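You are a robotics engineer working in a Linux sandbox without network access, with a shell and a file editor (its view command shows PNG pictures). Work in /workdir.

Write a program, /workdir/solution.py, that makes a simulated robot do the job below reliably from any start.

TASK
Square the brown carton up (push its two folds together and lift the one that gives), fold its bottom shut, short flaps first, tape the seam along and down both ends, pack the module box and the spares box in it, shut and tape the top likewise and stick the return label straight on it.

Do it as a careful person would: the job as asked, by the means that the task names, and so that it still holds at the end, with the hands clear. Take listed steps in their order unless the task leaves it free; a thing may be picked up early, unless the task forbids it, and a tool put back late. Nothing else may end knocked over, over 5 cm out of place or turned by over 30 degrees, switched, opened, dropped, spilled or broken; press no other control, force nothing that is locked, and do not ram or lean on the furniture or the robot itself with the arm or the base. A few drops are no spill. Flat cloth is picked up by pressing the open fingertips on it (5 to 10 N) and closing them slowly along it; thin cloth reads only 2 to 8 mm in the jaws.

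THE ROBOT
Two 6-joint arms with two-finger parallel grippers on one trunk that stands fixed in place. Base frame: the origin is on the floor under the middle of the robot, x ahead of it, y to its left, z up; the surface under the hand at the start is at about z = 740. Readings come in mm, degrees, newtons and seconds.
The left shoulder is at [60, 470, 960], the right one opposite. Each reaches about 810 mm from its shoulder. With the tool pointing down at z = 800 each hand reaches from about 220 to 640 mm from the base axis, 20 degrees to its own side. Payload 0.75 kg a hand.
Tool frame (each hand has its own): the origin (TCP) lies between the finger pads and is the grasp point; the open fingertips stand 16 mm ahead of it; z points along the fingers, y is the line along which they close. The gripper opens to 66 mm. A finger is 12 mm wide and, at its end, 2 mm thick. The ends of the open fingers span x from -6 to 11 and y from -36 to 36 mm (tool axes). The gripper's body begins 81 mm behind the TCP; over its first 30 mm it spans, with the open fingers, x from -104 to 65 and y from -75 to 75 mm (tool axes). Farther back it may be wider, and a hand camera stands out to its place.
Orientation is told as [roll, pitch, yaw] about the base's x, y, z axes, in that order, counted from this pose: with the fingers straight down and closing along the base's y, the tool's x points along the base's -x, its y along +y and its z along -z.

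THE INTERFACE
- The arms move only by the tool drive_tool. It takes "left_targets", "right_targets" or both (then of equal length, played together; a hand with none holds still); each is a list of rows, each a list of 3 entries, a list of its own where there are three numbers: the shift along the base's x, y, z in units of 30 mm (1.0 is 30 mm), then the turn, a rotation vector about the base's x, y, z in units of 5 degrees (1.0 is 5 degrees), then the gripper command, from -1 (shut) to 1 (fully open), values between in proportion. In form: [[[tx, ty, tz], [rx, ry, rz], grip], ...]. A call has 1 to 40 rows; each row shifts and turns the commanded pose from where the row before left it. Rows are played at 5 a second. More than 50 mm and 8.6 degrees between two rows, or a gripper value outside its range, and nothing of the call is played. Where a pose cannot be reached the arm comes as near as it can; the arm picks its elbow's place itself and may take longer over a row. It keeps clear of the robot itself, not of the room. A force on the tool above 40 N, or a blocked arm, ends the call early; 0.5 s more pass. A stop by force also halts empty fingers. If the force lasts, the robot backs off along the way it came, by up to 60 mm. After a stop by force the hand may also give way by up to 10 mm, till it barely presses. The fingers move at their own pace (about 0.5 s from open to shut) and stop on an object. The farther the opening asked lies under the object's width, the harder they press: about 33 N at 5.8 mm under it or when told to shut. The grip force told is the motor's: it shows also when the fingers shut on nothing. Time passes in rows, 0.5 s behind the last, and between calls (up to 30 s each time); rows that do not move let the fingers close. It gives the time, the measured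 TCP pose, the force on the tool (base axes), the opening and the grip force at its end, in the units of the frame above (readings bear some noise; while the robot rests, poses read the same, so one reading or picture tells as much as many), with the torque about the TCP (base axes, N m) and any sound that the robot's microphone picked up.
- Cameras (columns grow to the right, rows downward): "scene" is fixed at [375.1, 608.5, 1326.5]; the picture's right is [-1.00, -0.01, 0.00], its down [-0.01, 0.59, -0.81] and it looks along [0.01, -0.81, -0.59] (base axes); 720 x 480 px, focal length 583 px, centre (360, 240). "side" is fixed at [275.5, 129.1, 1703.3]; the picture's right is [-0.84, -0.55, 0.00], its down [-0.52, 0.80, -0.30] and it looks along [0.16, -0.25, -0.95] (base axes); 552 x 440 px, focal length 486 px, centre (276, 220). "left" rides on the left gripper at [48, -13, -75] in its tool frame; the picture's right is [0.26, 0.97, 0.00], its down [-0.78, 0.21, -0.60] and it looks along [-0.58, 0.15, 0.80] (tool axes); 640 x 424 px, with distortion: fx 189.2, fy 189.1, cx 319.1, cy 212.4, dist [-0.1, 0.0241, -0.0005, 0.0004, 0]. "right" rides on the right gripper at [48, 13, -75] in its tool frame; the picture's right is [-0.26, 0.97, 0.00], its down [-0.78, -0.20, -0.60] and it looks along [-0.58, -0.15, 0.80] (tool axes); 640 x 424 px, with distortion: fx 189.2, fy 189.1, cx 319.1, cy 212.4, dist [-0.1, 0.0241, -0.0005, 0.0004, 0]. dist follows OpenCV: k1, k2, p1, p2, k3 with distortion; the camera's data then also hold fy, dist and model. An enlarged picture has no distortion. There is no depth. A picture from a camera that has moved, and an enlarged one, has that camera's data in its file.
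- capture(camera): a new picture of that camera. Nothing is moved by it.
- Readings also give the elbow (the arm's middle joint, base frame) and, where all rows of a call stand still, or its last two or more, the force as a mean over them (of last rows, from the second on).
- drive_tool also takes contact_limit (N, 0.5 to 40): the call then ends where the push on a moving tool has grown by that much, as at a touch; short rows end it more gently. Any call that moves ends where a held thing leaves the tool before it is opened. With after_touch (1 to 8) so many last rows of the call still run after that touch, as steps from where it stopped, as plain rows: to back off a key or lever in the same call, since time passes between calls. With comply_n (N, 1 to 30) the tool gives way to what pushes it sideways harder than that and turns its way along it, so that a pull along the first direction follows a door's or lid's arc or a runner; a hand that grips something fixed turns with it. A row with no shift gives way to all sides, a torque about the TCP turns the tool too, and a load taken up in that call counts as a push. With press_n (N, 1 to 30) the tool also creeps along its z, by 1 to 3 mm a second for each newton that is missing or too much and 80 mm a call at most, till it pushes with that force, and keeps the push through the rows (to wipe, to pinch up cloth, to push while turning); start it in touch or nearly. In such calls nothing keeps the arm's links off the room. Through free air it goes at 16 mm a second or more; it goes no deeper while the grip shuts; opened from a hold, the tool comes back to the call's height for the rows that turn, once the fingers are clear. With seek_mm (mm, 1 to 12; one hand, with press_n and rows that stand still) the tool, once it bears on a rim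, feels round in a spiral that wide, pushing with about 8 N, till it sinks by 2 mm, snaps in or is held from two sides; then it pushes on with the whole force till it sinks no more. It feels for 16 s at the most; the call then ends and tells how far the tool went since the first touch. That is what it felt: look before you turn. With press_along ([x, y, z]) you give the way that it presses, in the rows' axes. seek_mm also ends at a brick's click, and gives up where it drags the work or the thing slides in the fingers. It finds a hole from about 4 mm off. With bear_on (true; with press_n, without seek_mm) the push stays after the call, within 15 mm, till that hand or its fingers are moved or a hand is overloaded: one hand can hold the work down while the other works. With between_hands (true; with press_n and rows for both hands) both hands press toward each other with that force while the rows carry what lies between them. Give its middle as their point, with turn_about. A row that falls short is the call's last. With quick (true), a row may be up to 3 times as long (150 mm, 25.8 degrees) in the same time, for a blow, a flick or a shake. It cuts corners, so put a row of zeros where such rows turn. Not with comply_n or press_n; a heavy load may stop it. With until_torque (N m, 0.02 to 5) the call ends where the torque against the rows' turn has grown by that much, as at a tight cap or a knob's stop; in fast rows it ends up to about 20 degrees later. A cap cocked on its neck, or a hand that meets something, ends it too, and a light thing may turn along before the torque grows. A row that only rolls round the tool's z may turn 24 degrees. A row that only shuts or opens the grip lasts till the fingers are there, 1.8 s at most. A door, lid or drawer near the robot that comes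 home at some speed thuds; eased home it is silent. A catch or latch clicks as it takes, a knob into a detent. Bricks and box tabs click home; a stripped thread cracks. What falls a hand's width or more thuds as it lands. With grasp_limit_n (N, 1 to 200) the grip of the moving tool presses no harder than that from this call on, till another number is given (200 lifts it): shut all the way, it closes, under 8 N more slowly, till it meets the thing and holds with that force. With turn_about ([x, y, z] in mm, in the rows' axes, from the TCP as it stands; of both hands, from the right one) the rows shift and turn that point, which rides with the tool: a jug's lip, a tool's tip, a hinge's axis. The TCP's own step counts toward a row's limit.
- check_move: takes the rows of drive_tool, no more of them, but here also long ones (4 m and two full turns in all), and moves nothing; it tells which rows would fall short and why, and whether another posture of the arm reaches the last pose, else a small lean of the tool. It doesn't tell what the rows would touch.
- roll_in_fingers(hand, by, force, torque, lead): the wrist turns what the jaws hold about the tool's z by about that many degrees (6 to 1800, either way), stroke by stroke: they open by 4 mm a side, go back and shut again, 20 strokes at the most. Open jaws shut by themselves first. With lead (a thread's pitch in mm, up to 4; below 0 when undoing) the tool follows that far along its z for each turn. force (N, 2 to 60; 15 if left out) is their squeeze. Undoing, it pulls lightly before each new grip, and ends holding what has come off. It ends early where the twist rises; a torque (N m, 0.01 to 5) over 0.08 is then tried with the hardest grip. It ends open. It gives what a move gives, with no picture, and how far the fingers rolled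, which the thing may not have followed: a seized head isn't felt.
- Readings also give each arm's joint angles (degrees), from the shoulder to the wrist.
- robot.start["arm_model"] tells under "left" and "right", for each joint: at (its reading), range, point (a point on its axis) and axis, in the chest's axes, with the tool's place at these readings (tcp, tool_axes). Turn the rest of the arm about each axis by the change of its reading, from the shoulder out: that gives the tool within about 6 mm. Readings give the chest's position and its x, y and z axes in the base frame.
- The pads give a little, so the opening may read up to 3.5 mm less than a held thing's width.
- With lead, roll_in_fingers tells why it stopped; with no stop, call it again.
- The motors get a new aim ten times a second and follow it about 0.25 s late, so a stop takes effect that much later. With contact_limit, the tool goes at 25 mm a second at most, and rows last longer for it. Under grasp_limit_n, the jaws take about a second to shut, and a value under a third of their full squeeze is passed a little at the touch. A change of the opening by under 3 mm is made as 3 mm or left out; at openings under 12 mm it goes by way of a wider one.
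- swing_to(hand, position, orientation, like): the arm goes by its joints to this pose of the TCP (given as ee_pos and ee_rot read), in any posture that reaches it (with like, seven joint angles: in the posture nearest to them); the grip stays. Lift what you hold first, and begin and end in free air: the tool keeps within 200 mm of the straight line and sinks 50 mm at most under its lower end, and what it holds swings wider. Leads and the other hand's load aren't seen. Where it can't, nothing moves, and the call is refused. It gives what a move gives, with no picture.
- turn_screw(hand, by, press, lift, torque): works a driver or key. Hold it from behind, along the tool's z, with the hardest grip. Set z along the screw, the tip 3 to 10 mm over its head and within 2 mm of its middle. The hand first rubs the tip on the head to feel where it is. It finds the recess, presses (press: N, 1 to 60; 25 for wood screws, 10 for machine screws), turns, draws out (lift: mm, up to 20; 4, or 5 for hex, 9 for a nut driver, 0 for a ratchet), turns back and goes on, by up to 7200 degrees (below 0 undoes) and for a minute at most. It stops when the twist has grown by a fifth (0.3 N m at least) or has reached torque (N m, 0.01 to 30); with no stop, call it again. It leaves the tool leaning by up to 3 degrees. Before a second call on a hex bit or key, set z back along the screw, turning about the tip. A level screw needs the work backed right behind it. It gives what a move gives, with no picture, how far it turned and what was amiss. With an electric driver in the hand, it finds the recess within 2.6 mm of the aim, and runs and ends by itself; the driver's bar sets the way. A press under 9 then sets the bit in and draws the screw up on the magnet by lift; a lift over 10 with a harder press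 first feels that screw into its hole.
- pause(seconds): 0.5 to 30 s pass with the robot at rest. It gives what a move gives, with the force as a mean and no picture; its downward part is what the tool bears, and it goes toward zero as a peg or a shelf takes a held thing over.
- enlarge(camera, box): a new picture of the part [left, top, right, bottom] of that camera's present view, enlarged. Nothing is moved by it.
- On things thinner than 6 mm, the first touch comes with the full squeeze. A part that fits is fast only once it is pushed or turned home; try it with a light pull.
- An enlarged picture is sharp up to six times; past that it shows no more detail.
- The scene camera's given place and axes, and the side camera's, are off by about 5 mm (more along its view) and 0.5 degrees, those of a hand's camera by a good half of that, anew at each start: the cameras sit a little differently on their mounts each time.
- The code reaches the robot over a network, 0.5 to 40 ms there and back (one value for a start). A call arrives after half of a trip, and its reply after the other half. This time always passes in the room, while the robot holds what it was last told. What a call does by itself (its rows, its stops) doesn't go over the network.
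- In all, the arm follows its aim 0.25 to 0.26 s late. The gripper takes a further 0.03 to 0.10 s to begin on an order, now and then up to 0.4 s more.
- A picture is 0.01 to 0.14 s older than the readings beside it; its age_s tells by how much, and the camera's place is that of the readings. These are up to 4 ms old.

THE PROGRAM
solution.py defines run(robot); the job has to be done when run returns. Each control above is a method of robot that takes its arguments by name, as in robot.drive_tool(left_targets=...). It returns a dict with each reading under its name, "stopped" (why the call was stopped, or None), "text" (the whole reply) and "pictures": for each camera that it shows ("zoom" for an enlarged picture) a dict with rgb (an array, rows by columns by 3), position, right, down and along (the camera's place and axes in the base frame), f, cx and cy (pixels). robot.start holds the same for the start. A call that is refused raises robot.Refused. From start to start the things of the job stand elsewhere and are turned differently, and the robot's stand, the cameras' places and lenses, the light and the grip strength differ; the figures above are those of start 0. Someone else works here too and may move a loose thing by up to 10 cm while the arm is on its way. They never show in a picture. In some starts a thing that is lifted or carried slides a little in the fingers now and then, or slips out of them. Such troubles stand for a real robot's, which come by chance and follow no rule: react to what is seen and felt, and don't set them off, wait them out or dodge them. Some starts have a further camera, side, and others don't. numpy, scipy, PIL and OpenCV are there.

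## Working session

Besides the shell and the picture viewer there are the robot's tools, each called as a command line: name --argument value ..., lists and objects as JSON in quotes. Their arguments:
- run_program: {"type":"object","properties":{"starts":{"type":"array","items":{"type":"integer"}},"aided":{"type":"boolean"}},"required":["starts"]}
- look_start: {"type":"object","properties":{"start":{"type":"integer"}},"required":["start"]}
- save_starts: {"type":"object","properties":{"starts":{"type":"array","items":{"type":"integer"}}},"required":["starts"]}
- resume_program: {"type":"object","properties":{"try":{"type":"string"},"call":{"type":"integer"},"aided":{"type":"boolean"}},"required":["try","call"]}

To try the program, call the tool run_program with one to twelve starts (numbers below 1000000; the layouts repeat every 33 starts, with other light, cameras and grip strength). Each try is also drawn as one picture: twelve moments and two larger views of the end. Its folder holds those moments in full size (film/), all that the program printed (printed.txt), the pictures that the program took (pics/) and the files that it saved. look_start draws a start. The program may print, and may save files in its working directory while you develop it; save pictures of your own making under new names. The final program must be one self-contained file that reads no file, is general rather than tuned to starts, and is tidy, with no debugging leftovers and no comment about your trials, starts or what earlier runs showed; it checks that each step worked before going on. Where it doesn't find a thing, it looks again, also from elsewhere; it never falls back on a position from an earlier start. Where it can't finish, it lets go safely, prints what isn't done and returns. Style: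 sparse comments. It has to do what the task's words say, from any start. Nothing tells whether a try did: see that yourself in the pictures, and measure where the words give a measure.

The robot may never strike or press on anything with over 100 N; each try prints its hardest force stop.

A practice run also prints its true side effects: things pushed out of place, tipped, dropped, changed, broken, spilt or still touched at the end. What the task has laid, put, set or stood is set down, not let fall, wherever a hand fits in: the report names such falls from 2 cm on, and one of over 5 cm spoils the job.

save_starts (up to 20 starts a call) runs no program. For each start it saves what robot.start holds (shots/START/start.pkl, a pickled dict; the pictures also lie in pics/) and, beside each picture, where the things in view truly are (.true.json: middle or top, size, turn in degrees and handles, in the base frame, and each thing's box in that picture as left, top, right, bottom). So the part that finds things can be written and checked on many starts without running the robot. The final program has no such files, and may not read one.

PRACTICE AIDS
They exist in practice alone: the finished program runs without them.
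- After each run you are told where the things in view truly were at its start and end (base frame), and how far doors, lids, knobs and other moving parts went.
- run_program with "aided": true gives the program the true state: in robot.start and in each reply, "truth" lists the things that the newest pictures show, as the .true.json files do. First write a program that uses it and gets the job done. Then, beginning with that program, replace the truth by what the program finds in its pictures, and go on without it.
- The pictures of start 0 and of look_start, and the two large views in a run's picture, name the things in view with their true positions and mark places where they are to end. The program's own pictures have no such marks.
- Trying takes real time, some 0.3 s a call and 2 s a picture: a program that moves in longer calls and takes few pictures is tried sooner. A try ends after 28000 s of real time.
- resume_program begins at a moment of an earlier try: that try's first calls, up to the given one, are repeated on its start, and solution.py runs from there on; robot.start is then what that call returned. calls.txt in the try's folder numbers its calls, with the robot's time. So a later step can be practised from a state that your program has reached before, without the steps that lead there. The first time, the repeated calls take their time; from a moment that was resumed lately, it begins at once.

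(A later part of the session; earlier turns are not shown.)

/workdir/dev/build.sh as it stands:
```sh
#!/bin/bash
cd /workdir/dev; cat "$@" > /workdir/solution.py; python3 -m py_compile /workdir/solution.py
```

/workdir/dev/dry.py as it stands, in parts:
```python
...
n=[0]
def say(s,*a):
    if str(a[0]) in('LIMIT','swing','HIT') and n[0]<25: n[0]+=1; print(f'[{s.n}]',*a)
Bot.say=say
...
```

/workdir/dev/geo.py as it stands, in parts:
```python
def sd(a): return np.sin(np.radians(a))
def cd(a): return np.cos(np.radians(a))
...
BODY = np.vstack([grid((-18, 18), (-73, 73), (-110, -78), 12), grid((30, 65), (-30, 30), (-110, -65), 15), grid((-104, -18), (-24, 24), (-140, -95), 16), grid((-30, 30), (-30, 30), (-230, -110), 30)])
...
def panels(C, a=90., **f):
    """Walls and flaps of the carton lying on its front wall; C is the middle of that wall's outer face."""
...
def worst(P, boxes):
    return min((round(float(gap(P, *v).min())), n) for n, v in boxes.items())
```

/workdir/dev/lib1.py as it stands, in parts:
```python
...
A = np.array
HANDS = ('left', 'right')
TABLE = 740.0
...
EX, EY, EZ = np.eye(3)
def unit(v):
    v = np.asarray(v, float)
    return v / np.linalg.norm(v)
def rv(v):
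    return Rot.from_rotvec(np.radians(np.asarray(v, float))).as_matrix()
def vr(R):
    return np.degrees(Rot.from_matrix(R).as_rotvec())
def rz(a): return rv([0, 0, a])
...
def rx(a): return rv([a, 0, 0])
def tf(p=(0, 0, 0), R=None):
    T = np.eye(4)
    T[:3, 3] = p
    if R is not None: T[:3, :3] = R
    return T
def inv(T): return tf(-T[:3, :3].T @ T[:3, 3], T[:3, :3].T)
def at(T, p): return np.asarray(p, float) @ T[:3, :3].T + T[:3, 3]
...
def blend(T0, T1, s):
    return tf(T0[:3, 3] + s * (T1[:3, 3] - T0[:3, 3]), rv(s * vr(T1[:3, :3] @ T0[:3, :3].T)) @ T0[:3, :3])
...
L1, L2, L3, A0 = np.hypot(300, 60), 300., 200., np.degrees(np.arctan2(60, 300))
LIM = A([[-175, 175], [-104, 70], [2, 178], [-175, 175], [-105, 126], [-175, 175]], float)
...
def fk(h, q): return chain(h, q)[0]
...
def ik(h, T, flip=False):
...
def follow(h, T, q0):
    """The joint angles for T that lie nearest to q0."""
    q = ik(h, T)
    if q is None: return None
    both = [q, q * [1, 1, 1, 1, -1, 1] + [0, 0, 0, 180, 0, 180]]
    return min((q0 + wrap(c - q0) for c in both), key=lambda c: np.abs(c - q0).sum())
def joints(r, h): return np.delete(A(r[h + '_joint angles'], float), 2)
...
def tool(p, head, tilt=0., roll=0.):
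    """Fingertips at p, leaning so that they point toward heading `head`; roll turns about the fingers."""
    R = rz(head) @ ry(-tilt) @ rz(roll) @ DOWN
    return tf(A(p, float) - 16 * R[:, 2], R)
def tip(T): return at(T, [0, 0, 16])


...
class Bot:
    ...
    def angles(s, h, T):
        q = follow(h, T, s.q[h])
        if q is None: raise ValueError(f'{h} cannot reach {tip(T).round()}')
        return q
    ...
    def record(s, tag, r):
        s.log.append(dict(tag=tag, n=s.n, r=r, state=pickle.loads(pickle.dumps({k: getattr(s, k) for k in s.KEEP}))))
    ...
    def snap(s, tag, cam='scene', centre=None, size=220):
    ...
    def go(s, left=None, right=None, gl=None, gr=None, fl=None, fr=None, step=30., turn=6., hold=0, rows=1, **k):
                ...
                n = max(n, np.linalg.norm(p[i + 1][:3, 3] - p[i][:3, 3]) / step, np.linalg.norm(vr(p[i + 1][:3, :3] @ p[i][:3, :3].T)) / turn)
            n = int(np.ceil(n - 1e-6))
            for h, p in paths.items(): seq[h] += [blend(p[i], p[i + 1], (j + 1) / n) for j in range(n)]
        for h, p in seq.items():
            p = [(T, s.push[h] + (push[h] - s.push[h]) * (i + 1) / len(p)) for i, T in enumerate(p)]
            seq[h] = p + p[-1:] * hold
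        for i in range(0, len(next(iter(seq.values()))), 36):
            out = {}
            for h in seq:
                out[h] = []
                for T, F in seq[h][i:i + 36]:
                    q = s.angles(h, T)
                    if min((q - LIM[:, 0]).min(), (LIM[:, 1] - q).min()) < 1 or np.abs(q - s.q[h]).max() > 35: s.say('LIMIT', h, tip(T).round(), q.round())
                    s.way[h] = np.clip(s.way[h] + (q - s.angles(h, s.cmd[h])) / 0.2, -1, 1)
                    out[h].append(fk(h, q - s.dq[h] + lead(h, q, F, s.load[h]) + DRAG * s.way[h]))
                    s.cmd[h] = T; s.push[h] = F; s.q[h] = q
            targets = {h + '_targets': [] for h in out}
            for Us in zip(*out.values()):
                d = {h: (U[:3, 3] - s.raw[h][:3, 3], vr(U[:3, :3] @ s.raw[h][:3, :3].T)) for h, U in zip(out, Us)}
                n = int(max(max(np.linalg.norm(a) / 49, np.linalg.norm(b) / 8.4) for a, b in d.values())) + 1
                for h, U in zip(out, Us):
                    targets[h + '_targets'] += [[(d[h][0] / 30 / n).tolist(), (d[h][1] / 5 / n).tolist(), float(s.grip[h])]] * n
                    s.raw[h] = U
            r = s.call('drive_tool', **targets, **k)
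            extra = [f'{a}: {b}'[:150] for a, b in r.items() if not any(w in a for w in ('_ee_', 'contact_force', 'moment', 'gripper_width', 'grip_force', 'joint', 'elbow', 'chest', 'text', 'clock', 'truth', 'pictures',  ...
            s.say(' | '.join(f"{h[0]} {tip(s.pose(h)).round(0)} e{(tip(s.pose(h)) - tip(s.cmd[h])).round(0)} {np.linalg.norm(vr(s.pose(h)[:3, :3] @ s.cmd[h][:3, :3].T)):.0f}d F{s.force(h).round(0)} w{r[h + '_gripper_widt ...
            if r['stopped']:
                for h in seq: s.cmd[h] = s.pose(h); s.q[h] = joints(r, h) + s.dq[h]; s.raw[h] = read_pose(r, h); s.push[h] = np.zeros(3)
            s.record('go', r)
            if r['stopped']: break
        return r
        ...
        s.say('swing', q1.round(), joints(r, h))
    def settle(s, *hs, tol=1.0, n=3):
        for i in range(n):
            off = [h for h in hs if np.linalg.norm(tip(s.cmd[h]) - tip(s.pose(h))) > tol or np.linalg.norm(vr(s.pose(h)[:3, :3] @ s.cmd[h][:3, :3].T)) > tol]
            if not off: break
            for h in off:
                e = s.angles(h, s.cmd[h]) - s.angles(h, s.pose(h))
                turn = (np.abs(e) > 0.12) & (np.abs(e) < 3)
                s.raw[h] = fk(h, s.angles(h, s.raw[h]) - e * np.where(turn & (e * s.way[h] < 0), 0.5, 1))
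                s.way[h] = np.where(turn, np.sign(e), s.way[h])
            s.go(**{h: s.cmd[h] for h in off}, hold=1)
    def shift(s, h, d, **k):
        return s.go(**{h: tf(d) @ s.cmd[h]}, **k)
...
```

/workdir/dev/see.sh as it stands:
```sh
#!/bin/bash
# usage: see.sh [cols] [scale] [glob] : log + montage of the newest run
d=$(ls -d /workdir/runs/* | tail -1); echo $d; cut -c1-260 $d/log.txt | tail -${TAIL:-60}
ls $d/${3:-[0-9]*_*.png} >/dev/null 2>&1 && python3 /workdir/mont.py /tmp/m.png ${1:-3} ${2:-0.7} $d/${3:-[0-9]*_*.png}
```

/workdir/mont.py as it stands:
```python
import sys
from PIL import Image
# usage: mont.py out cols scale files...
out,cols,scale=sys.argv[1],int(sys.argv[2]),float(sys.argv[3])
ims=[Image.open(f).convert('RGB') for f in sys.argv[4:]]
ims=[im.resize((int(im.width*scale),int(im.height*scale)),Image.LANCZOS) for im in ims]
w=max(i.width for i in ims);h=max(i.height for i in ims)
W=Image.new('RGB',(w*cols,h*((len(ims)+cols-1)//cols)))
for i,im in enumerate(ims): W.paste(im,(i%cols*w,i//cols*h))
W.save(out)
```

```bash
cd /workdir/dev; python3 - <<'E'
import pickle,json
L=pickle.load(open('../runs/038_start28/log.pkl','rb'))
for t in L[-1]['r']['truth']:
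    if 'carton' in t['name']: print({k:v for k,v in t.items() if k!='box'})
E
cat t_sq3.py | tail -16; grep -n "TRUE" ../runs/031_start28/log.txt | cut -c1-150
```

```text
{'name': 'brown carton', 'centre': [380.0, -114.0, 742.0], 'size': [200.0, 96.0, 4.0], 'yaw': -89.0, 'tilt': 0, 'foot_top_z': [740.0, 743.0]}
{'name': 'brown carton right wall', 'centre': [382.0, -196.0, 811.0], 'moves': 'turns', 'axis': [-1.0, -0.02, 0.0], 'pivot': [382.0, -214.0, 743.0], 'now': 106.3, 'shut_open': [90.0, 0.0]}
{'name': 'brown carton back wall', 'centre': [380.0, -75.0, 880.0], 'moves': 'turns', 'axis': [-1.0, -0.02, 0.0], 'pivot': [381.0, -175.0, 878.0], 'now': 73.7, 'shut_open': [90.0, 0.0]}
{'name': 'brown carton right bottom flap', 'centre': [302.0, -197.0, 811.0], 'handles': [[275.0, -204.0, 790.0]], 'moves': 'turns', 'axis': [0.0, -0.28, -0.96], 'pivot': [337.0, -197.0, 811.0], 'now': -0.0, 'shut_open': [90.0, 0.0]}
{'name': 'brown carton right top flap', 'centre': [462.0, -195.0, 811.0], 'handles': [[489.0, -194.0, 811.0]], 'moves': 'turns', 'axis': [0.0, 0.28, 0.96], 'pivot': [426.0, -195.0, 811.0], 'now': -0.0, 'shut_open': [90.0, 0.0]}
{'name': 'brown carton back bottom flap', 'centre': [296.0, -76.0, 880.0], 'handles': [[269.0, -109.0, 880.0]], 'moves': 'turns', 'axis': [0.02, -1.0, 0.0], 'pivot': [332.0, -75.0, 880.0], 'now': 0.0, 'shut_open': [90.0, 0.0]}
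{'name': 'brown carton back top flap', 'centre': [464.0, -73.0, 881.0], 'handles': [[491.0, -73.0, 881.0]], 'moves': 'turns', 'axis': [-0.02, 1.0, 0.0], 'pivot': [428.0, -74.0, 880.0], 'now': -1.3, 'shut_open': [90.0, 0.0]}
{'name': 'brown carton front bottom flap', 'centre': [297.0, -115.0, 742.0], 'handles': [[269.0, -83.0, 742.0]], 'moves': 'turns', 'axis': [-0.02, 1.0, 0.0], 'pivot': [332.0, -115.0, 742.0], 'now': 0.1, 'shut_open': [90.0, 0.0]}
{'name': 'brown carton left wall', 'centre': [379.0, 7.0, 810.0], 'moves': 'turns', 'axis': [-1.0, -0.02, 0.0], 'pivot': [378.0, 25.0, 878.0], 'now': 106.3, 'shut_open': [90.0, 0.0]}
{'name': 'brown carton left bottom flap', 'centre': [299.0, 6.0, 810.0], 'handles': [[271.0, 12.0, 832.0]], 'moves': 'turns', 'axis': [0.0, 0.28, 0.96], 'pivot': [334.0, 7.0, 810.0], 'now': -0.0, 'shut_open': [90.0, 0.0]}
{'name': 'brown carton left top flap', 'centre': [459.0, 6.0, 811.0], 'handles': [[486.0, 5.0, 812.0]], 'moves': 'turns', 'axis': [0.0, -0.28, -0.96], 'pivot': [423.0, 8.0, 810.0], 'now': 3.8, 'shut_open': [90.0, 0.0]}
    corner = lambda a: A([100 + 140 * cd(a), 3.5 + 140 * sd(a)])
    def notch(a, up):
        p = corner(a) + 2 * A([cd(a / 2), sd(a / 2)])
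        return Rr(p[0], p[1] + up, 35 + min(a, 40) * 15 / 40)
    def seat(a, w):
        t = min(50, 90 - a / 2); n = A([-cd(t), sd(t)]); m = A([sd(a), -cd(a)])
        p = corner(a) + np.linalg.solve([[0, 1], m], [3.5 - w / 2 * n[1], 3.5 + w / 2 * n @ m])
        return Rr(p[0], p[1], t)
    def toward(a, f):
        d = unit(corner(a) - [-100, 3.5]); return -f * (d[0] * ex + d[1] * EZ)
    for i in range(2): b.call('pause', seconds=30)
    see()
    for a in (75, 60, 50, 40, 30):
        b.go(right=seat(a, 22), fr=0 * EZ, step=10, hold=1); see()
    b.shift('right', [0, -40, 0]); see()
    b.call('pause', seconds=30); see()
1:[21] TRUE C[ 359 -152  742] y-90 t0 bb=0 bt=0 fb=0 ft=0 lb=0 lt=0 lw=11 rb=-0 rw=11
4:[23] TRUE C[ 360 -152  746] y-90 t3 bb=0 bt=0 fb=0 ft=0 lb=0 lt=0 lw=16 rb=-0 rw=16
6:[25] TRUE C[ 361 -152  750] y-89 t4 bb=0 bt=0 fb=0 ft=0 lb=0 lt=0 lw=30 rb=-0 rw=30
8:[27] TRUE C[ 362 -152  742] y-89 t0 bb=0 bt=0 fb=0 ft=0 lb=0 lt=0 lw=48 rb=-0 rt=-0 rw=48
10:[29] TRUE C[ 359 -147  746] y-90 t1 bb=0 bt=0 fb=0 ft=0 lb=0 lt=0 lw=86 rb=-0 rt=-0 rw=86
12:[31] TRUE C[ 359 -147  745] y-89 t2 bb=0 bt=0 fb=0 ft=0 lb=0 lt=0 lw=91 rb=-0 rt=-0 rw=91
14:[33] TRUE C[356 -56 759] y-94 t10 bb=0 bt=0 fb=1 lb=0 lt=0 lw=32 rb=-0 rt=0 rw=32
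16:[35] TRUE C[356 -56 759] y-94 t10 bb=0 bt=0 fb=1 lb=0 lt=0 lw=32 rb=-0 rt=0 rw=32
18:[37] TRUE C[356 -56 759] y-94 t10 bb=0 bt=0 ft=1 lb=0 lt=0 lw=32 rb=-0 rt=0 rw=32
20:[39] TRUE C[356 -56 759] y-94 t10 bb=0 bt=0 fb=1 lb=0 lt=0 lw=32 rb=-0 rt=0 rw=32
22:[41] TRUE C[356 -56 759] y-94 t10 bb=0 bt=0 fb=1 ft=1 lb=0 lt=0 lw=32 rt=0 rw=32
```

```bash
cd /workdir/dev; cat > job1.py <<'E'

NAMES = {'brown carton': 'fw', **{f'brown carton {n} wall': n[0] + 'w' for n in ('left', 'right', 'back')},
         **{f'brown carton {n} {e} flap': n[0] + e[0] for n in ('left', 'right', 'back', 'front') for e in ('top', 'bottom')}}
def base_of(B, a): return B @ tf([-70 * cd(a), 0, -3.5 - 70 * sd(a)])
def mid_of(C, a): return C @ tf([70 * cd(a), 0, 3.5 + 70 * sd(a)])
def see(b, tag='a', cam='side', size=260):
    b.snap(tag, cam, centre=b.memo['B'][:3, 3], size=size)
def true_pose(b, B=None, **k):
    """Frame at the middle of the tube, its angle and the flaps' angles."""
    if B is not None: b.memo['B'] = B
    see(b, **k); t = {NAMES[n]: v for n, v in b.now.items() if n in NAMES}; B = b.memo['B']
    a = ([t[n]['now'] for n in ('lw', 'rw') if n in t] + [180 - t[n]['now'] for n in ('bw',) if n in t] + [90])[0]
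    f = {n: v['now'] for n, v in t.items() if n[1] != 'w'}
    pose = lambda x: tf(B[:3, 3] + x[:3], rv(x[3:]) @ B[:3, :3])
    def err(x):
        P = panels(base_of(pose(x), a), a, **f)
        return np.concatenate([P[n][0][:3, 3] - v['centre'] for n, v in t.items()] + [x * .01])
    s = least_squares(err, np.zeros(6)); B = pose(s.x); b.memo['B'] = B
    b.say('B', B[:3, 3].round(), 'X', B[:3, 0].round(2), 'Y', B[:3, 1].round(2), a, 'res', np.abs(s.fun).max().round(1))
    return B, a, f
def yaw_of(C): return np.degrees(np.arctan2(C[1, 0], C[0, 0]))
def true_lying(b):
    B, a, f = true_pose(b); C = base_of(B, a)
    return tf([C[0, 3], C[1, 3], TABLE], rz(yaw_of(C))), a
corner = lambda a: A([100 + 140 * cd(a), 3.5 + 140 * sd(a)])
def pop(b, C):
    ex = C[:3, 0]; y = yaw_of(C)
    L = lambda x, z, t=30: tool(at(C, [x, 0, z]), y, t, 90)
    R = lambda x, z, t=35: tool(at(C, [x, 0, z]), y + 180, t, -90)
    b.go(left=L(-125, 100), right=R(265, 100), gl=-1, gr=-1)
    b.go(left=L(-108, 30), right=R(255, 25)); b.settle('left', 'right')
    b.go(left=L(-108, 0), right=R(250, 8.5), step=4, hold=1)
    b.go(fl=-8 * EZ, rows=3, hold=1)
    b.go(right=R(242, 8.5), step=4, hold=1); b.settle('right', tol=0.7)
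    b.go(right=R(236, 8.5), step=4, hold=1)
    b.go(fl=6 * ex - 8 * EZ, fr=-6 * ex, rows=5, hold=1)
    b.go(right=R(233, 26), step=4, hold=1)
    for f in (12, 16, 20, 23, 26, 29, 32):
        b.go(fl=f * .7 * ex - 8 * EZ, fr=-f * ex, rows=3, hold=2)
        C, a = true_lying(b)
        if a > 5: break
    def notch(a, up):
        p = corner(a) + 2 * A([cd(a / 2), sd(a / 2)])
        return R(p[0], p[1] + up, np.interp(a, [0, 40, 80, 120], [35, 50, 50, 35]))
    def toward(a, f):
        d = unit(corner(a) - [-100, 3.5]); return -f * (d[0] * ex + d[1] * EZ)
    xl = at(inv(C), tip(b.cmd['left']))[0]
    b.go(right=[notch(a, 6) for a in (15, 20)], fr=toward(20, 8), fl=5 * ex - 8 * EZ, step=8)
    b.go(right=[notch(a, 3) for a in range(25, 61, 5)], fr=toward(60, 3), fl=2 * ex - 6 * EZ, step=10, hold=1); true_lying(b)
    b.go(right=[notch(a, 0) for a in range(65, 91, 5)], left=[L(xl, 0, t) for t in np.linspace(30, 46, 6)], fr=toward(90, 3), step=10, hold=1)
    b.go(fr=-10 * EZ, rows=3, hold=1); true_lying(b)
    b.go(left=[L(-115, 8, 46), L(-125, 40, 40), L(-230, 200, 30)], fl=0 * EZ)
    b.go(right=[notch(a, 0) for a in range(95, 116, 5)], fr=-5 * EZ, step=10)
    b.go(right=[notch(a, 0) for a in range(120, 136, 5)], fr=-3 * EZ, step=8, hold=1); true_lying(b)
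    b.go(right=[notch(a, 2) for a in range(130, 49, -5)], fr=0 * EZ, step=12)
    b.shift('right', 30 * ex + 30 * EZ); true_lying(b)
def turn(b, mid, yaw, by, spot, high, y0=(0, 0), squeeze=10):
    """Take the carton between the hands by its end walls, give it a quarter turn and set it down with `mid` at spot/high."""
    def hands(p, yaw, psi, out):
        R = rz(yaw) @ rx(psi)
        return [tf(p, R) @ tool([s * (103.5 + out), 0, 0], 90 + 90 * s, 45) for s in (-1, 1)]
    def go(way, **k):
        l, r = zip(*[hands(*w) for w in way]); b.go(left=list(l), right=list(r), **k)
    ex = rz(yaw)[:, 0]; p0 = -by / 2; mid = A(mid, float)
    go([(mid + [0, 0, 90], yaw, p0, 70)], gl=1, gr=1); go([(mid, yaw, p0, 50)]); go([(mid, yaw, p0, 4)], step=12)
    b.go(fl=squeeze * ex, fr=-squeeze * ex, rows=4, hold=1); true_pose(b)
    up = A([spot[0], spot[1], TABLE + 160]); y1 = spot[2]; ex = rz(y1)[:, 0]
    go([(A([mid[0], mid[1], up[2]]), yaw, p0, 4)], step=15)
    go([(up + (1 - s) * A([mid[0] - up[0], mid[1] - up[1], 0]), yaw + s * (y1 - yaw), p0 + s * by, 4) for s in np.linspace(0, 1, 13)[1:]], fl=squeeze * ex, fr=-squeeze * ex, hold=1)
    B = b.memo['B']; true_pose(b, tf(up, rv(by * ex) @ B[:3, :3]))
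    end = A([up[0], up[1], TABLE + high])
    go([(end, y1, -p0, 4)], step=10, hold=1)
    b.go(fl=0 * ex, fr=0 * ex, rows=3); go([(end, y1, -p0, 35)], step=8); go([(end + [0, 0, 110], y1, 0, 70)])
E
cat > t_a.py <<'E'
def main(b):
    b.memo['B'] = mid_of(tf([359, -160, 740], rz(-90)), 2)
    C, a = true_lying(b)
    pop(b, C)
    B, a, f = true_pose(b)
    turn(b, B[:3, 3], yaw_of(B), -90, (380, -130, -90), 120)
    true_pose(b)
E
./build.sh lib1.py geo.py job1.py t_a.py; python3 dry.py 28
```

```text
[37] LIMIT right [ 358. -400.  846.] [ -19.    6.  149.   84.   50. -174.]
[37] LIMIT right [ 358. -401.  844.] [ -20.    8.  150.   86.   51. -183.]
[37] LIMIT right [ 358. -401.  842.] [ -21.    9.  150.   88.   53. -193.]
[37] LIMIT right [ 358. -402.  840.] [ -22.   11.  151.   90.   55. -201.]
[37] LIMIT right [ 358. -403.  838.] [ -23.   13.  151.   92.   56. -210.]
[37] LIMIT right [ 357. -404.  836.] [ -24.   15.  151.   93.   58. -218.]
[38] LIMIT right [ 358. -399.  814.] [ -23.   21.  151.   98.   59. -225.]
[38] LIMIT right [ 358. -394.  791.] [ -22.   27.  150.  102.   59. -232.]
[38] LIMIT right [ 358. -389.  769.] [ -21.   34.  149.  107.   61. -238.]
[38] LIMIT right [ 358. -384.  746.] [ -19.   40.  148.  110.   62. -243.]
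[39] LIMIT right [ 358. -372.  746.] [ -16.   40.  148.  114.   63. -243.]
[39] LIMIT right [ 358. -361.  746.] [ -13.   40.  149.  117.   64. -244.]
[39] LIMIT right [ 358. -349.  746.] [  -9.   40.  149.  120.   64. -244.]
[39] LIMIT right [ 358. -338.  746.] [  -6.   40.  149.  124.   65. -244.]
[40] LIMIT right [ 358. -338.  746.] [  -6.   40.  149.  124.   65. -244.]
[40] LIMIT right [ 358. -338.  746.] [  -6.   40.  149.  124.   65. -244.]
[40] LIMIT right [ 358. -338.  746.] [  -6.   40.  149.  124.   65. -244.]
[40] LIMIT right [ 358. -338.  746.] [  -6.   40.  149.  124.   65. -244.]
[40] LIMIT right [ 358. -338.  746.] [  -6.   40.  149.  124.   65. -244.]
[42] LIMIT right [ 358. -338.  760.] [  -6.   36.  151.  123.   64. -241.]
[42] LIMIT right [ 358. -338.  774.] [  -6.   32.  152.  122.   62. -239.]
[42] LIMIT right [ 358. -338.  788.] [  -6.   28.  153.  120.   60. -236.]
[42] LIMIT right [ 358. -338.  802.] [  -6.   24.  153.  118.   59. -232.]
[42] LIMIT right [ 358. -338.  816.] [  -6.   20.  154.  116.   57. -228.]
[42] LIMIT right [ 358. -338.  830.] [  -6.   15.  155.  114.   55. -224.]
dry ok
```

```bash
cd /workdir/dev; cat >> lib1.py <<'E'
def track(h, poses, q):
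    """Joint angles along a list of poses, or None where one is out of reach."""
    out = []
    for T0, T1 in zip(poses[:1] + poses, poses):
        n = int(max(np.linalg.norm(T1[:3, 3] - T0[:3, 3]) / 30, np.linalg.norm(vr(T1[:3, :3] @ T0[:3, :3].T)) / 8)) + 1
        for i in range(n):
            q = follow(h, blend(T0, T1, (i + 1) / n), q)
            if q is None: return None
            out.append(q)
    return A(out)
def ease(h, poses):
    """(margin in degrees, flip) of the wrist posture that suits these poses best."""
    best = (-99., False)
    for flip in (False, True):
        q = ik(h, poses[0], flip)
        Q = None if q is None else track(h, poses, q)
        if Q is None: continue
        m = min((Q - LIM[:, 0]).min(), (LIM[:, 1] - Q).min(), Q[:, 2].min() - A0 - 5, 45 - np.abs(np.diff(Q, axis=0)).max(initial=0))
        best = max(best, (float(m), flip))
    return best
E
cat > /tmp/a.py <<'E'
exec(open('/workdir/dev/lib1.py').read()); exec(open('/workdir/dev/geo.py').read())
def hands(p, yaw, psi, out):
    R = rz(yaw) @ rx(psi)
    return [tf(p, R) @ tool([s * (103.5 + out), 0, 0], 90 + 90 * s, 45) for s in (-1, 1)]
for x,y,yaw in((360,-150,-90),(380,-100,-90),(400,-50,-90),(380,-100,-105),(380,-100,-120),(430,-100,-90)):
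    way=[hands([x,y,810],yaw,45,50),hands([x,y,810],yaw,45,0)]+[hands([x,y,900],yaw,p,0) for p in range(45,-46,-15)]+[hands([x,y,860],yaw,-45,0),hands([x,y,860],yaw,-45,40)]
    for i,h in enumerate(HANDS):
        P=[w[i] for w in way]; m,f=ease(h,P); Q=track(h,P,ik(h,P[0],f))
        print(x,y,yaw,h,round(m),f,Q.min(0).round(),Q.max(0).round(),(tip(P[1])-216*P[1][:3,2]).round())
E
python3 /tmp/a.py
```

```text
360 -150 -90 left 7 True [  38.   25.   62.    7.  -30. -100.] [ 62.  53. 116.  65.  75. -50.] [252. 106. 918.]
360 -150 -90 right 17 True [   3.   -4.  105. -133.  -88.  -50.] [ 18.  31. 153. -39. -35.  98.] [ 252. -406.  918.]
380 -100 -90 left -20 True [  33.   21.   68. -126.  -78.  -58.] [ 56.  49. 123.   4.  -8. 124.] [272. 156. 918.]
380 -100 -90 right 18 True [  10.    2.   97. -128.  -87.  -47.] [ 28.  35. 148. -31. -29. 103.] [ 272. -356.  918.]
400 -50 -90 left 5 True [  27.   17.   72. -125.  -81.  -49.] [ 49.  47. 128. -10. -13. 120.] [292. 206. 918.]
400 -50 -90 right 19 True [  15.    8.   87. -125.  -86.  -46.] [ 35.  40. 140. -25. -24. 110.] [ 292. -306.  918.]
380 -100 -105 left -2 True [  32.   25.   18. -131. -103.  -26.] [ 46.  72. 112. -45. -22. 138.] [342. 175. 918.]
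380 -100 -105 right 6 True [   9.   -4.  115. -117.  -73.  -61.] [ 45.  26. 158.  10. -15. 102.] [ 209. -320.  918.]Traceback (most recent call last):
  File "/tmp/a.py", line 9, in <module>
    print(x,y,yaw,h,round(m),f,Q.min(0).round(),Q.max(0).round(),(tip(P[1])-216*P[1][:3,2]).round())
                               ^^^^^
AttributeError: 'NoneType' object has no attribute 'min'
```

```bash
cd /workdir/dev; python3 - <<'E'
s=open('lib1.py').read()
s=s.replace("""            s.record('go', r)
""","""            for h in seq:
                q = follow(h, s.cmd[h], joints(r, h) + s.dq[h])
                if np.abs(q - s.q[h]).max() > 5: s.say('BRANCH', h, s.q[h].round(), q.round())
                s.q[h] = q
            s.record('go', r)
""")
s=s.replace("""    def settle(s,""","""    def enter(s, **ways):
        \"\"\"Go by the joints to the first pose of each hand's way, in the posture that suits all of it.\"\"\"
        ends = {}
        for h, way in ways.items():
            m, flip = ease(h, way); ends[h] = ik(h, way[0], flip)
            if ends[h] is None: raise ValueError(f'{h} cannot reach {tip(way[0]).round()}')
            s.say('swing', h, round(m), ends[h].round())
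        n = int(max(np.abs(q - s.q[h]).max() for h, q in ends.items()) / 4) + 1
        s.go(**{h: [fk(h, s.q[h] + (q - s.q[h]) * (i + 1) / n) for i in range(n)] for h, q in ends.items()})
    def settle(s,""")
open('lib1.py','w').write(s)
s=open('job1.py').read()
s=s.replace("""    go([(mid + [0, 0, 90], yaw, p0, 70)], gl=1, gr=1); go([(mid, yaw, p0, 50)]); go([(mid, yaw, p0, 4)], step=12)
""","""    up = A([spot[0], spot[1], TABLE + 160]); y1 = spot[2]; end = A([up[0], up[1], TABLE + high])
    come = [(mid + [0, 0, 110], yaw, p0, 80), (mid, yaw, p0, 55)]
    over = [(up + (1 - s) * A([mid[0] - up[0], mid[1] - up[1], 0]), yaw + s * (y1 - yaw), p0 + s * by, 4) for s in np.linspace(0, 1, 13)]
    b.enter(**dict(zip(HANDS, map(list, zip(*[hands(*w) for w in come + [(mid, yaw, p0, 0)] + over + [(end, y1, -p0, 0)]])))))
    go(come[1:], gl=1, gr=1); go([(mid, yaw, p0, 4)], step=12)
""")
s=s.replace("""    up = A([spot[0], spot[1], TABLE + 160]); y1 = spot[2]; ex = rz(y1)[:, 0]
    go([(A([mid[0], mid[1], up[2]]), yaw, p0, 4)], step=15)
    go([(up + (1 - s) * A([mid[0] - up[0], mid[1] - up[1], 0]), yaw + s * (y1 - yaw), p0 + s * by, 4) for s in np.linspace(0, 1, 13)[1:]], fl""","""    ex = rz(y1)[:, 0]
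    go(over[:1], step=15)
    go(over[1:], fl""")
s=s.replace("""    end = A([up[0], up[1], TABLE + high])
    go([(end""","""    go([(end""")
s=s.replace("b.shift('right', 30 * ex + 30 * EZ)","b.shift('right', 30 * ex + 30 * EZ); b.shift('right', 60 * EZ)")
open('job1.py','w').write(s)
E
sed -i 's/(380, -130, -90)/(400, -70, -90)/' t_a.py
sed -i "s/in('LIMIT','swing','HIT') and n\[0\]<25/in('LIMIT','swing','HIT','BRANCH') and n[0]<12/" dry.py
./build.sh lib1.py geo.py job1.py t_a.py; python3 dry.py 28
```

```text
[38] swing left -20 [  62.   31.  106. -160.   18.  110.]
[38] swing right 18 [-27.   9. 150. -93. -59. -31.]
[45] LIMIT left [ 364. -103.  900.] [ 62.  33.  87.  -9.   6. -34.]
dry ok
```

run_program --starts '[28]' --aided true

```text
start 28: the program ran to its end; ended at 69 s after 45 calls; force stops 0; side effects: none; picture: runs/039_start28/film.png
truly, at the start (base frame, mm): brown carton middle [359.0, -160.0, 742.0], turned -90.0 degrees; module box middle [288.0, 29.0, 755.0], turned 1.0 degrees; brown carton inside top [317.0, -160.0, 813.0], turned -90.0 degrees; spares box middle [296.0, 159.0, 756.0], turned -97.0 degrees; return label middle [446.0, 105.0, 815.0], turned -68.0 degrees; label feeder middle [477.0, 117.0, 777.0], turned -68.0 degrees; brown carton back wall middle [358.0, -300.0, 751.0], turned to 178.0 degrees (shut 90.0, open 0.0); brown carton left wall middle [359.0, -130.0, 748.0], turned to 2.0 degrees (shut 90.0, open 0.0); brown carton back bottom flap middle [274.0, -300.0, 751.0], turned to 0.0 degrees (shut 90.0, open 0.0); brown carton back top flap middle [442.0, -301.0, 751.0], turned to 0.0 degrees (shut 90.0, open 0.0); brown carton right wall middle [358.0, -330.0, 744.0], turned to 2.0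 degrees (shut 90.0, open 0.0); brown carton front bottom flap middle [275.0, -160.0, 742.0], turned to 0.0 degrees (shut 90.0, open 0.0); brown carton left bottom flap middle [279.0, -130.0, 748.0], turned to 0.0 degrees (shut 90.0, open 0.0); power socket middle [325.0, 310.0, 749.0], turned 3.0 degrees; guide pin middle [390.0, 310.0, 753.0], turned -87.0 degrees; brown carton front top flap middle [443.0, -161.0, 742.0], turned to 0.0 degrees (shut 90.0, open 0.0)
truly, at the end (base frame, mm): brown carton middle [383.0, -115.0, 742.0], turned -79.0 degrees; module box middle [283.0, 40.0, 755.0], turned 1.0 degrees; brown carton inside top [342.0, -123.0, 813.0], turned -79.0 degrees; spares box middle [296.0, 159.0, 756.0], turned -97.0 degrees; return label middle [446.0, 105.0, 815.0], turned -68.0 degrees; brown carton left wall middle [367.0, -35.0, 811.0], turned to 73.2 degrees (shut 90.0, open 0.0); brown carton left bottom flap middle [289.0, -50.0, 811.0], turned to 0.0 degrees (shut 90.0, open 0.0); brown carton right bottom flap middle [328.0, -250.0, 810.0], turned to 0.4 degrees (shut 90.0, open 0.0); brown carton left top flap middle [446.0, -19.0, 811.0], turned to 0.0 degrees (shut 90.0, open 0.0); brown carton back bottom flap middle [309.0, -171.0, 880.0], turned to 0.0 degrees (shut 90.0, open 0.0); brown carton right wall middle [407.0, -235.0, 810.0], turned to 73.2 degrees (shut 90.0, open 0.0); brown carton back wall middle [391.0, -154.0, 880.0], turned to 106.8 degrees (shut 90.0, open 0.0); brown carton back top flap middle [473.0, -138.0, 880.0], turned to 0.0 degrees (shut 90.0, open 0.0); brown carton right top flap middle [485.0, -219.0, 810.0], turned to -0.0 degrees (shut 90.0, open 0.0); label feeder middle [477.0, 117.0, 777.0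], turned -68.0 degrees; brown carton front bottom flap middle [301.0, -131.0, 742.0], turned to 0.0 degrees (shut 90.0, open 0.0)
truly, parts that move: brown carton back wall turns from 90 (shut) to 0 (open) degrees: 178 at the start, 45 to 178 on the way, 106.8 at the end; brown carton left wall turns from 90 (shut) to 0 (open) degrees: 2 at the start, 2 to 135 on the way, 73.2 at the end; brown carton back bottom flap turns from 90 (shut) to 0 (open) degrees: 0 at the start, 0 to 0 on the way, 0 at the end; brown carton back top flap turns from 90 (shut) to 0 (open) degrees: 0 at the start, 0 to 0 on the way, 0 at the end; brown carton right wall turns from 90 (shut) to 0 (open) degrees: 2 at the start, 2 to 135 on the way, 73.2 at the end; brown carton front bottom flap turns from 90 (shut) to 0 (open) degrees: 0 at the start, 0 to 0 on the way, 0 at the end; brown carton left bottom flap turns from 90 (shut) to 0 (open) degrees: 0 at the start, 0 to 0 on the way, 0 at the end; brown carton front top flap turns from 90 (shut) to 0 (open) degrees: 0 at the start, 0 to 0 on the way, 0 at the end
```

```bash
cd /workdir/dev; TAIL=48 ./see.sh 4 0.55 | cut -c1-200
```

```text
/workdir/runs/039_start28
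[10] r [ 357 -402 749] e[-1 1 0] 0d F[ 3 -1 3] w0.0
[11] r [ 357 -402 748] e[-1 1 -1] 0d F[-6 0 4] w0.0
[12] r [ 358 -402 748] e[ 1 1 -0] 0d F[-6 2 2] w0.0
[13] r [ 360 -397 749] e[ 2 -1 0] 0d F[ 3 -3 1] w0.0
[14] l [359 -53 739] e[-0 -0 -1] 1d F[-3 10 11] w0.0 | r [ 358 -394 749] e[0 3 0] 1d F[ 6 -5 -2] w0.0
[15] r [ 356 -393 766] e[-2 1 0] 1d F[ 7 -8 -9] w0.0
[16] l [359 -53 739] e[-0 -0 -1] 1d F[-0 11 10] w0.0 | r [ 354 -391 768] e[-3 3 2] 1d F[ 2 -12 -5] w0.0
[17] TRUE C[ 359 -153  742] y-91 t0 bb=0 bt=0 fb=0 ft=0 lb=0 lt=0 lw=10 rb=-0 rt=-0 rw=10
[17] B [ 357. -222.  756.] X [-0.03 -1.   -0.  ] Y [ 1.   -0.03  0.  ] 10.0 res 0.7
[18] r [ 352 -385 798] e[-1 1 0] 1d F[ 6 -10 -5] w0.0 | l [359 -53 739] e[-0 -0 -1] 1d F[-1 8 13] w0.0
[19] r [ 353 -325 868] e[-1 -0 -1] 0d F[ 5 -4 -4] w0.0 | l [359 -53 739] e[-0 -0 -1] 0d F[1 1 8] w0.0
[20] TRUE C[ 360 -155  744] y-91 t1 bb=0 bt=0 fb=0 ft=0 lb=0 lt=0 lw=59 rb=-0 rt=-0 rw=59
[20] B [ 359. -190.  806.] X [-0.01 -1.    0.01] Y [ 1.   -0.01  0.  ] 59.2 res 0.7
[21] l [363 -54 752] e[ 1 -2 12] 1d F[-2 4 22] w0.0 | r [ 356 -253 885] e[-1 1 -0] 0d F[-1 -2 -2] w0.0
[22] r [ 356 -254 884] e[-0 0 -0] 0d F[-3 -1 9] w0.0
[23] TRUE C[ 362 -154  748] y-92 t3 bb=0 bt=0 fb=0 ft=0 lb=0 lt=0 lw=94 rb=-0 rt=-0 rw=94
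[23] B [ 362. -154.  820.] X [-0.03 -1.   -0.06] Y [ 1.   -0.03  0.  ] 93.6 res 0.6
[24] l [364 78 936] e[-1 1 -4] 0d F[ 1 -1 -6] w0.0
[25] r [ 357 -194 872] e[-0 1 0] 0d F[-5 -2 7] w0.0
[26] r [ 359 -155 845] e[ 0 -0 1] 0d F[-6 -5 8] w0.0
[27] TRUE C[ 362 -154  742] y-91 t0 bb=0 bt=0 fb=0 ft=0 lb=0 lt=0 lw=135 rb=-0 rt=-0 rw=135
[27] B [ 363. -105.  793.] X [-0.03 -1.   -0.  ] Y [ 1.   -0.03 -0.  ] 135.0 res 0.5
[28] r [ 353 -345 854] e[-0 0 0] 0d F[1 1 3] w0.0
[29] r [ 353 -375 882] e[-0 0 -1] 0d F[-1 1 -6] w0.0
[30] r [ 353 -375 942] e[-1 -0 -1] 0d F[ 0 1 -5] w0.0
[31] TRUE C[ 362 -157  742] y-91 t0 bb=0 bt=0 lb=0 lt=0 lw=79 rb=-0 rt=-0 rw=79
[31] B [ 362. -170.  812.] X [-0.02 -1.   -0.  ] Y [ 1.   -0.02 -0.  ] 79.2 res 0.7
[32] TRUE C[ 362 -157  742] y-91 t0 bb=0 bt=0 lb=0 lt=0 lw=79 rb=-0 rt=-0 rw=79
[32] B [ 362. -170.  812.] X [-0.02 -1.   -0.  ] Y [ 1.   -0.02 -0.  ] 79.2 res 0.7
[32] swing left -20 [ 56.  16. 116.   2. -12. -56.]
[32] swing right 18 [-10. -11. 152. -91. -51.  -9.]
[33] l [363 14 920] e[-3 0 -2] 1d F[ 1 -3 2] w0.0 | r [ 357 -354 924] e[-1 -1 1] 0d F[ 7 -1 -4] w0.0
[34] l [363 -12 812] e[-2 -0 -0] 1d F[-3 6 4] w65.5 | r [ 356 -329 813] e[-3 -1 1] 1d F[-4 -0 5] w65.8
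[35] l [362 -62 814] e[-2 1 1] 1d F[-3 9 4] w65.5 | r [ 358 -279 810] e[-1 -1 -3] 0d F[-4 -3 4] w65.8
[36] l [344 -79 822] e[-20 -17  9] 3d F[-2 4 4] w65.5 | r [ 352 -266 812] e[-8 12 -1] 3d F[-2 -4 -0] w65.8
[37] TRUE C[ 381 -155  772] y-79 t17 bb=0 bt=0 fb=0 ft=0 lb=0 lt=0 lw=59 rb=-0 rt=-0 rw=59
[37] B [ 383. -170.  841.] X [ 0.18 -0.94  0.3 ] Y [0.98 0.19 0.  ] 59.4 res 0.4
[38] l [343 -76 899] e[-21 -13 -1] 3d F[-0 -1 -6] w65.5 | r [ 350 -263 903] e[-10 14  3] 4d F[-1 -0 -8] w65.8
[38] LIMIT left [369. -50. 900.] [  58.   26.   99.   84.    3. -130.]
[39] l [348 -64 899] e[ -52 -101  -1] 81d F[ 0 -2 -5] w65.5 | r [ 358 -248 903] e[-42 -70  3] 75d F[-6 -4 1] w65.8 left hand out of reach, approached as far as the arm can: row 4 (row 4: the arm can't
[40] TRUE C[ 372 -136  777] y-84 t21 bb=0 bt=0 fb=0 ft=0 lb=0 lt=0 lw=61 rb=0 rt=-0 rw=61
[40] B [ 373. -145.  848.] X [ 0.09 -0.93  0.35] Y [ 1.   0.1 -0. ] 61.2 res 0.9
[41] l [350 -64 872] e[ -50 -102  12] 82d F[1 0 4] w65.5 | r [ 360 -248 863] e[-40 -70  3] 75d F[ 2 -1 3] w65.8
[42] l [365 -44 859] e[-35 -81 -1] 81d F[ 2 -5 -1] w65.5 | r [ 362 -263 858] e[-38 -86 -2] 74d F[-2 1 1] w65.8
[43] l [365 -12 857] e[-35 -81 -3] 82d F[ 5 -10 -6] w65.5 | r [ 366 -298 859] e[-34 -89 -1] 74d F[ 8 2 -6] w65.8
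[44] l [358 17 980] e[-42 -87 10] 81d F[ 5 -8 -5] w65.5 | r [ 364 -334 979] e[-36 -91  9] 74d F[ 6 1 -3] w65.8
[45] TRUE C[ 383 -115  742] y-79 t0 bb=0 bt=0 fb=0 lb=0 lt=0 lw=73 rb=0 rt=-0 rw=73
[45] B [ 387. -135.  811.] X [ 0.19 -0.98  0.  ] Y [ 0.98  0.19 -0.  ] 73.2 res 0.6
```

```bash
cd /workdir/runs/039_start28; python3 /workdir/mont.py /tmp/m.png 3 0.8 032_a.png 037_a.png 040_a.png; ls film
```

```text
00_0s.png
01_6s.png
02_11s.png
03_17s.png
04_26s.png
05_33s.png
06_33s.png
07_45s.png
08_55s.png
09_61s.png
10_66s.png
11_69s.png
```

View /tmp/m.png

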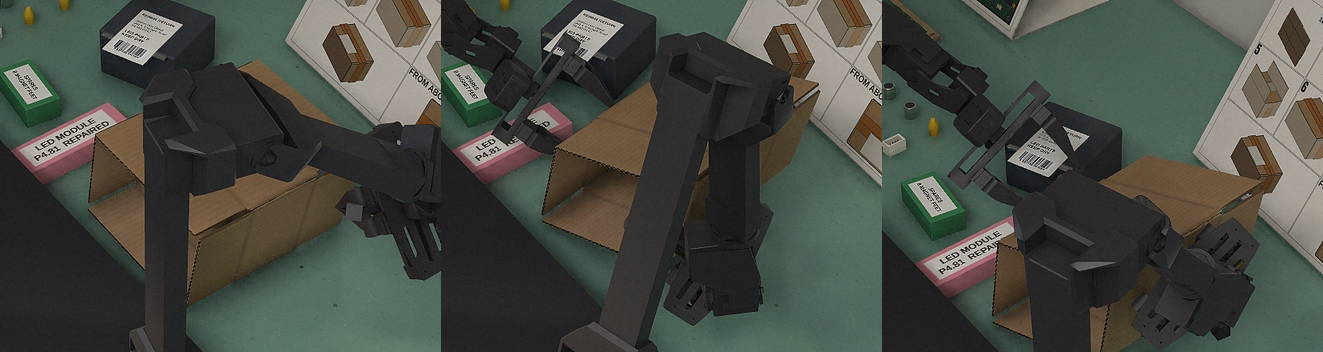

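```bash
cd /workdir/dev; cat > an.py <<'E'
import sys
for f in ('lib1','geo','job1'): exec(open(f'/workdir/dev/{f}.py').read())
def load(run): return pickle.load(open(f'/workdir/runs/{run}/log.pkl','rb'))
def bot_at(L,n):
    e=[e for e in L if e['n']<=n][-1]; b=Bot.__new__(Bot); b.__dict__.update(e['state']); b.last=e['r']; return b
E
cat > /tmp/a.py <<'E'
exec(open('/workdir/dev/an.py').read())
L=load('039_start28')
for n,nb,a in((35,32,79.2),(37,38,59.4)):
    b=bot_at(L,n); B=bot_at(L,nb+1).memo['B']; P=panels(base_of(B,a),a)
    for h in HANDS:
        T=b.pose(h)
        for s in(-1,1):
            p=at(T,[11,s*34,16]); print(n,h,s,p.round(),at(inv(B),p).round(),worst(p[None],P))
        print('  body',worst(at(T,BODY),P))
for e in L:
    if e['n'] in(35,36): print(e['r']['text'][:900])
E
python3 /tmp/a.py
```

```text
35 left -1 [344. -53. 785.] [-116.  -21.  -28.] (7, 'lw')
35 left 1 [392. -55. 833.] [-115.   27.   20.] (15, 'lw')
  body (36, 'bb')
35 right -1 [ 388. -287.  828.] [117.  28.  16.] (10, 'rw')
35 right 1 [ 340. -286.  781.] [117. -20. -32.] (19, 'rw')
  body (17, 'bb')
37 left -1 [327. -70. 792.] [-119.  -37.  -15.] (5, 'lw')
37 left 1 [374. -73. 840.] [-93.   9.  28.] (5, 'lw')
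  body (66, 'lb')
37 right -1 [ 382. -273.  830.] [ 92. -21. -41.] (11, 'rw')
37 right 1 [ 333. -274.  782.] [ 71. -68. -84.] (22, 'fb')
  body (7, 'rb')
clock: 57.7
left_ee_pos: [354.5, -48.8, 827.0]
left_ee_rot: [55.9, -28.8, -127.7]
left_contact_force: [-3.4, 9.0, 4.2]
left_moment: [-0.12, -0.2, -0.08]
left_gripper_width: 65.5
left_grip_force: 0.1
left_joint angles: [62.3, 38.6, 0.0, 102.2, 15.5, -21.9, -67.7]
left_elbow: [168.1, 262.9, 1157.0]
right_ee_pos: [345.1, -284.9, 817.8]
right_ee_rot: [-54.8, -29.2, 126.7]
right_contact_force: [-4.5, -3.0, 4.5]
right_moment: [0.21, -0.12, 0.1]
right_gripper_width: 65.8
right_grip_force: 0.0
right_joint angles: [12.7, 21.5, 0.0, 153.3, -45.1, -56.1, -51.5]
right_elbow: [221.0, -433.0, 1216.7]
left joints allow a turn about the tool's z of: [110.0, -240.0]
right joints allow a turn about the tool's z of: [220.0, -120.0]
chest position: [0.1, 0.2, 960.0]
chest axes: [[1.0, 0.0, 0.0], [0.0, 1.0, 0.0], [0.0, 0.0, 1.0]]
clock: 59.2
left_ee_pos: [337.3, -65.5, 834.2]
left_ee_rot: [57.7, -29.3, -131.1]
left_contact_force: [-1.6, 3.9, 4.3]
left_moment: [0.19, 0.17, 0.02]
left_gripper_width: 65.5
left_grip_force: 0.0
left_joint angles: [64.4, 38.7, 0.0, 101.2, 14.5, -22.6, -67.0]
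left_elbow: [160.9, 259.1, 1157.1]
right_ee_pos: [338.8, -272.5, 819.6]
right_ee_rot: [-55.4, -29.5, 129.8]
right_contact_force: [-2.4, -3.6, -0.4]
right_moment: [-0.14, 0.04, -0.06]
right_gripper_width: 65.8
right_grip_force: 0.0
right_joint angles: [14.8, 21.6, 0.0, 152.9, -46.2, -56.4, -50.9]
right_elbow: [219.9, -428.1, 1217.1]
left joints allow a turn about the tool's z of: [110.0, -240.0]
right joints allow a turn about the tool's z of: [220.0, -120.0]
chest position: [0.1, 0.2, 960.0]
chest axes: [[1.0, 0.0, 0.0], [0.0, 1.0, 0.0], [0.0, 0.0, 1.0]]
```

```bash
cd /workdir/dev; cat > t_b.py <<'E'
def main(b):
    b.memo['B'] = mid_of(tf([359, -160, 740], rz(-90)), 2)
    C, a = true_lying(b)
    for hold in (0, 1):
        if hold:
            L = lambda z: tool(at(C, [-60, 0, z]), -70, 30, 0)
            b.go(left=L(60), gl=-1); b.go(left=L(8), step=8); b.go(fl=-20 * EZ, rows=4, hold=1)
        for tilt, roll in ((0, 0), (45, 0), (45, 180), (35, 90)):
            R = lambda z, d=0: tool(at(C, [80 + d, 0, z]), 90, tilt, roll)
            b.enter(right=[R(80), R(10)]); b.go(right=R(30), gr=-1); b.go(right=R(10), step=5, hold=1)
            T = tf(b.pose('right')[:3, 3], b.cmd['right'][:3, :3])
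            b.go(right=T, fr=-(12 if hold else 5) * EZ, rows=3, hold=1)
            b.say('tilt', tilt, roll)
            for d in (30, -30) if hold else (30,):
                b.shift('right', [0, -d * (1 if tilt < 1 or roll == 180 or hold else -1), 0], step=6, hold=1)
            C, a = true_lying(b)
            b.shift('right', 70 * EZ, fr=0 * EZ)
E
./build.sh lib1.py geo.py job1.py t_b.py; python3 dry.py 28
```

```text
[1] swing right 41 [ 38.  17. 113.   0.  50. -52.]
[8] swing right 39 [  14.   18.  130. -108.  -46.   45.]
[15] swing right 39 [ 14.  18. 130.  72.  46.  45.]
[23] swing right 38 [  20.   15.  128. -123.  -40.  -27.]
[34] swing right 41 [ 38.  17. 113.   0.  50. -52.]
[42] swing right 39 [  14.   18.  130. -108.  -46.   45.]
[50] swing right 39 [ 14.  18. 130.  72.  46.  45.]
[59] swing right 38 [  20.   15.  128. -123.  -40.  -27.]
dry ok
```

run_program --starts '[28]' --aided true

```text
start 28: the program ran to its end; ended at 137 s after 68 calls; force stops 2, the hardest at 42 N; side effects: none; picture: runs/040_start28/film.png
truly, at the start (base frame, mm): brown carton middle [359.0, -160.0, 742.0], turned -90.0 degrees; module box middle [288.0, 29.0, 755.0], turned 1.0 degrees; brown carton inside top [317.0, -160.0, 813.0], turned -90.0 degrees; spares box middle [296.0, 159.0, 756.0], turned -97.0 degrees; return label middle [446.0, 105.0, 815.0], turned -68.0 degrees; label feeder middle [477.0, 117.0, 777.0], turned -68.0 degrees; brown carton back wall middle [358.0, -300.0, 751.0], turned to 178.0 degrees (shut 90.0, open 0.0); brown carton left wall middle [359.0, -130.0, 748.0], turned to 2.0 degrees (shut 90.0, open 0.0); brown carton back bottom flap middle [274.0, -300.0, 751.0], turned to 0.0 degrees (shut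 90.0, open 0.0); brown carton back top flap middle [442.0, -301.0, 751.0], turned to 0.0 degrees (shut 90.0, open 0.0); brown carton right wall middle [358.0, -330.0, 744.0], turned to 2.0 degrees (shut 90.0, open 0.0); brown carton front bottom flap middle [275.0, -160.0, 742.0], turned to 0.0 degrees (shut 90.0, open 0.0); brown carton left bottom flap middle [279.0, -130.0, 748.0], turned to 0.0 degrees (shut 90.0, open 0.0); power socket middle [325.0, 310.0, 749.0], turned 3.0 degrees; guide pin middle [390.0, 310.0, 753.0], turned -87.0 degrees; brown carton front top flap middle [443.0, -161.0, 742.0], turned to 0.0 degrees (shut 90.0, open 0.0)
truly, at the end (base frame, mm): brown carton middle [384.0, -187.0, 742.0], turned -94.0 degrees; module box middle [288.0, 29.0, 755.0], turned 1.0 degrees; brown carton inside top [342.0, -184.0, 813.0], turned -94.0 degrees; spares box middle [296.0, 159.0, 756.0], turned -97.0 degrees; return label middle [446.0, 105.0, 815.0], turned -68.0 degrees; brown carton left wall middle [386.0, -157.0, 748.0], turned to 2.0 degrees (shut 90.0, open 0.0); brown carton left bottom flap middle [306.0, -151.0, 748.0], turned to 0.0 degrees (shut 90.0, open 0.0); brown carton front bottom flap middle [300.0, -180.0, 742.0], turned to 0.0 degrees (shut 90.0, open 0.0); brown carton back wall middle [374.0, -326.0, 751.0], turned to 178.0 degrees (shut 90.0, open 0.0); brown carton left top flap middle [466.0, -162.0, 748.0], turned to 0.0 degrees (shut 90.0, open 0.0); brown carton back top flap middle [457.0, -332.0, 751.0], turned to 0.0 degrees (shut 90.0, open 0.0); brown carton right wall middle [371.0, -356.0, 744.0], turned to 2.0 degrees (shut 90.0, open 0.0); brown carton front top flap middle [468.0, -193.0, 742.0], turned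 to 0.0 degrees (shut 90.0, open 0.0); brown carton back bottom flap middle [290.0, -320.0, 751.0], turned to 0.0 degrees (shut 90.0, open 0.0); brown carton right top flap middle [451.0, -362.0, 744.0], turned to -0.0 degrees (shut 90.0, open 0.0); brown carton right bottom flap middle [292.0, -350.0, 744.0], turned to -0.0 degrees (shut 90.0, open 0.0)
truly, parts that move: brown carton back wall turns from 90 (shut) to 0 (open) degrees: 178 at the start, 178 to 178 on the way, 178 at the end; brown carton left wall turns from 90 (shut) to 0 (open) degrees: 2 at the start, 2 to 2.1 on the way, 2 at the end; brown carton back bottom flap turns from 90 (shut) to 0 (open) degrees: 0 at the start, 0 to 0 on the way, 0 at the end; brown carton back top flap turns from 90 (shut) to 0 (open) degrees: 0 at the start, 0 to 0 on the way, 0 at the end; brown carton right wall turns from 90 (shut) to 0 (open) degrees: 2 at the start, 2 to 2 on the way, 2 at the end; brown carton front bottom flap turns from 90 (shut) to 0 (open) degrees: 0 at the start, 0 to 0 on the way, 0 at the end; brown carton left bottom flap turns from 90 (shut) to 0 (open) degrees: 0 at the start, 0 to 0 on the way, 0 at the end; brown carton front top flap turns from 90 (shut) to 0 (open) degrees: 0 at the start, 0 to 0 on the way, 0 at the end
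```

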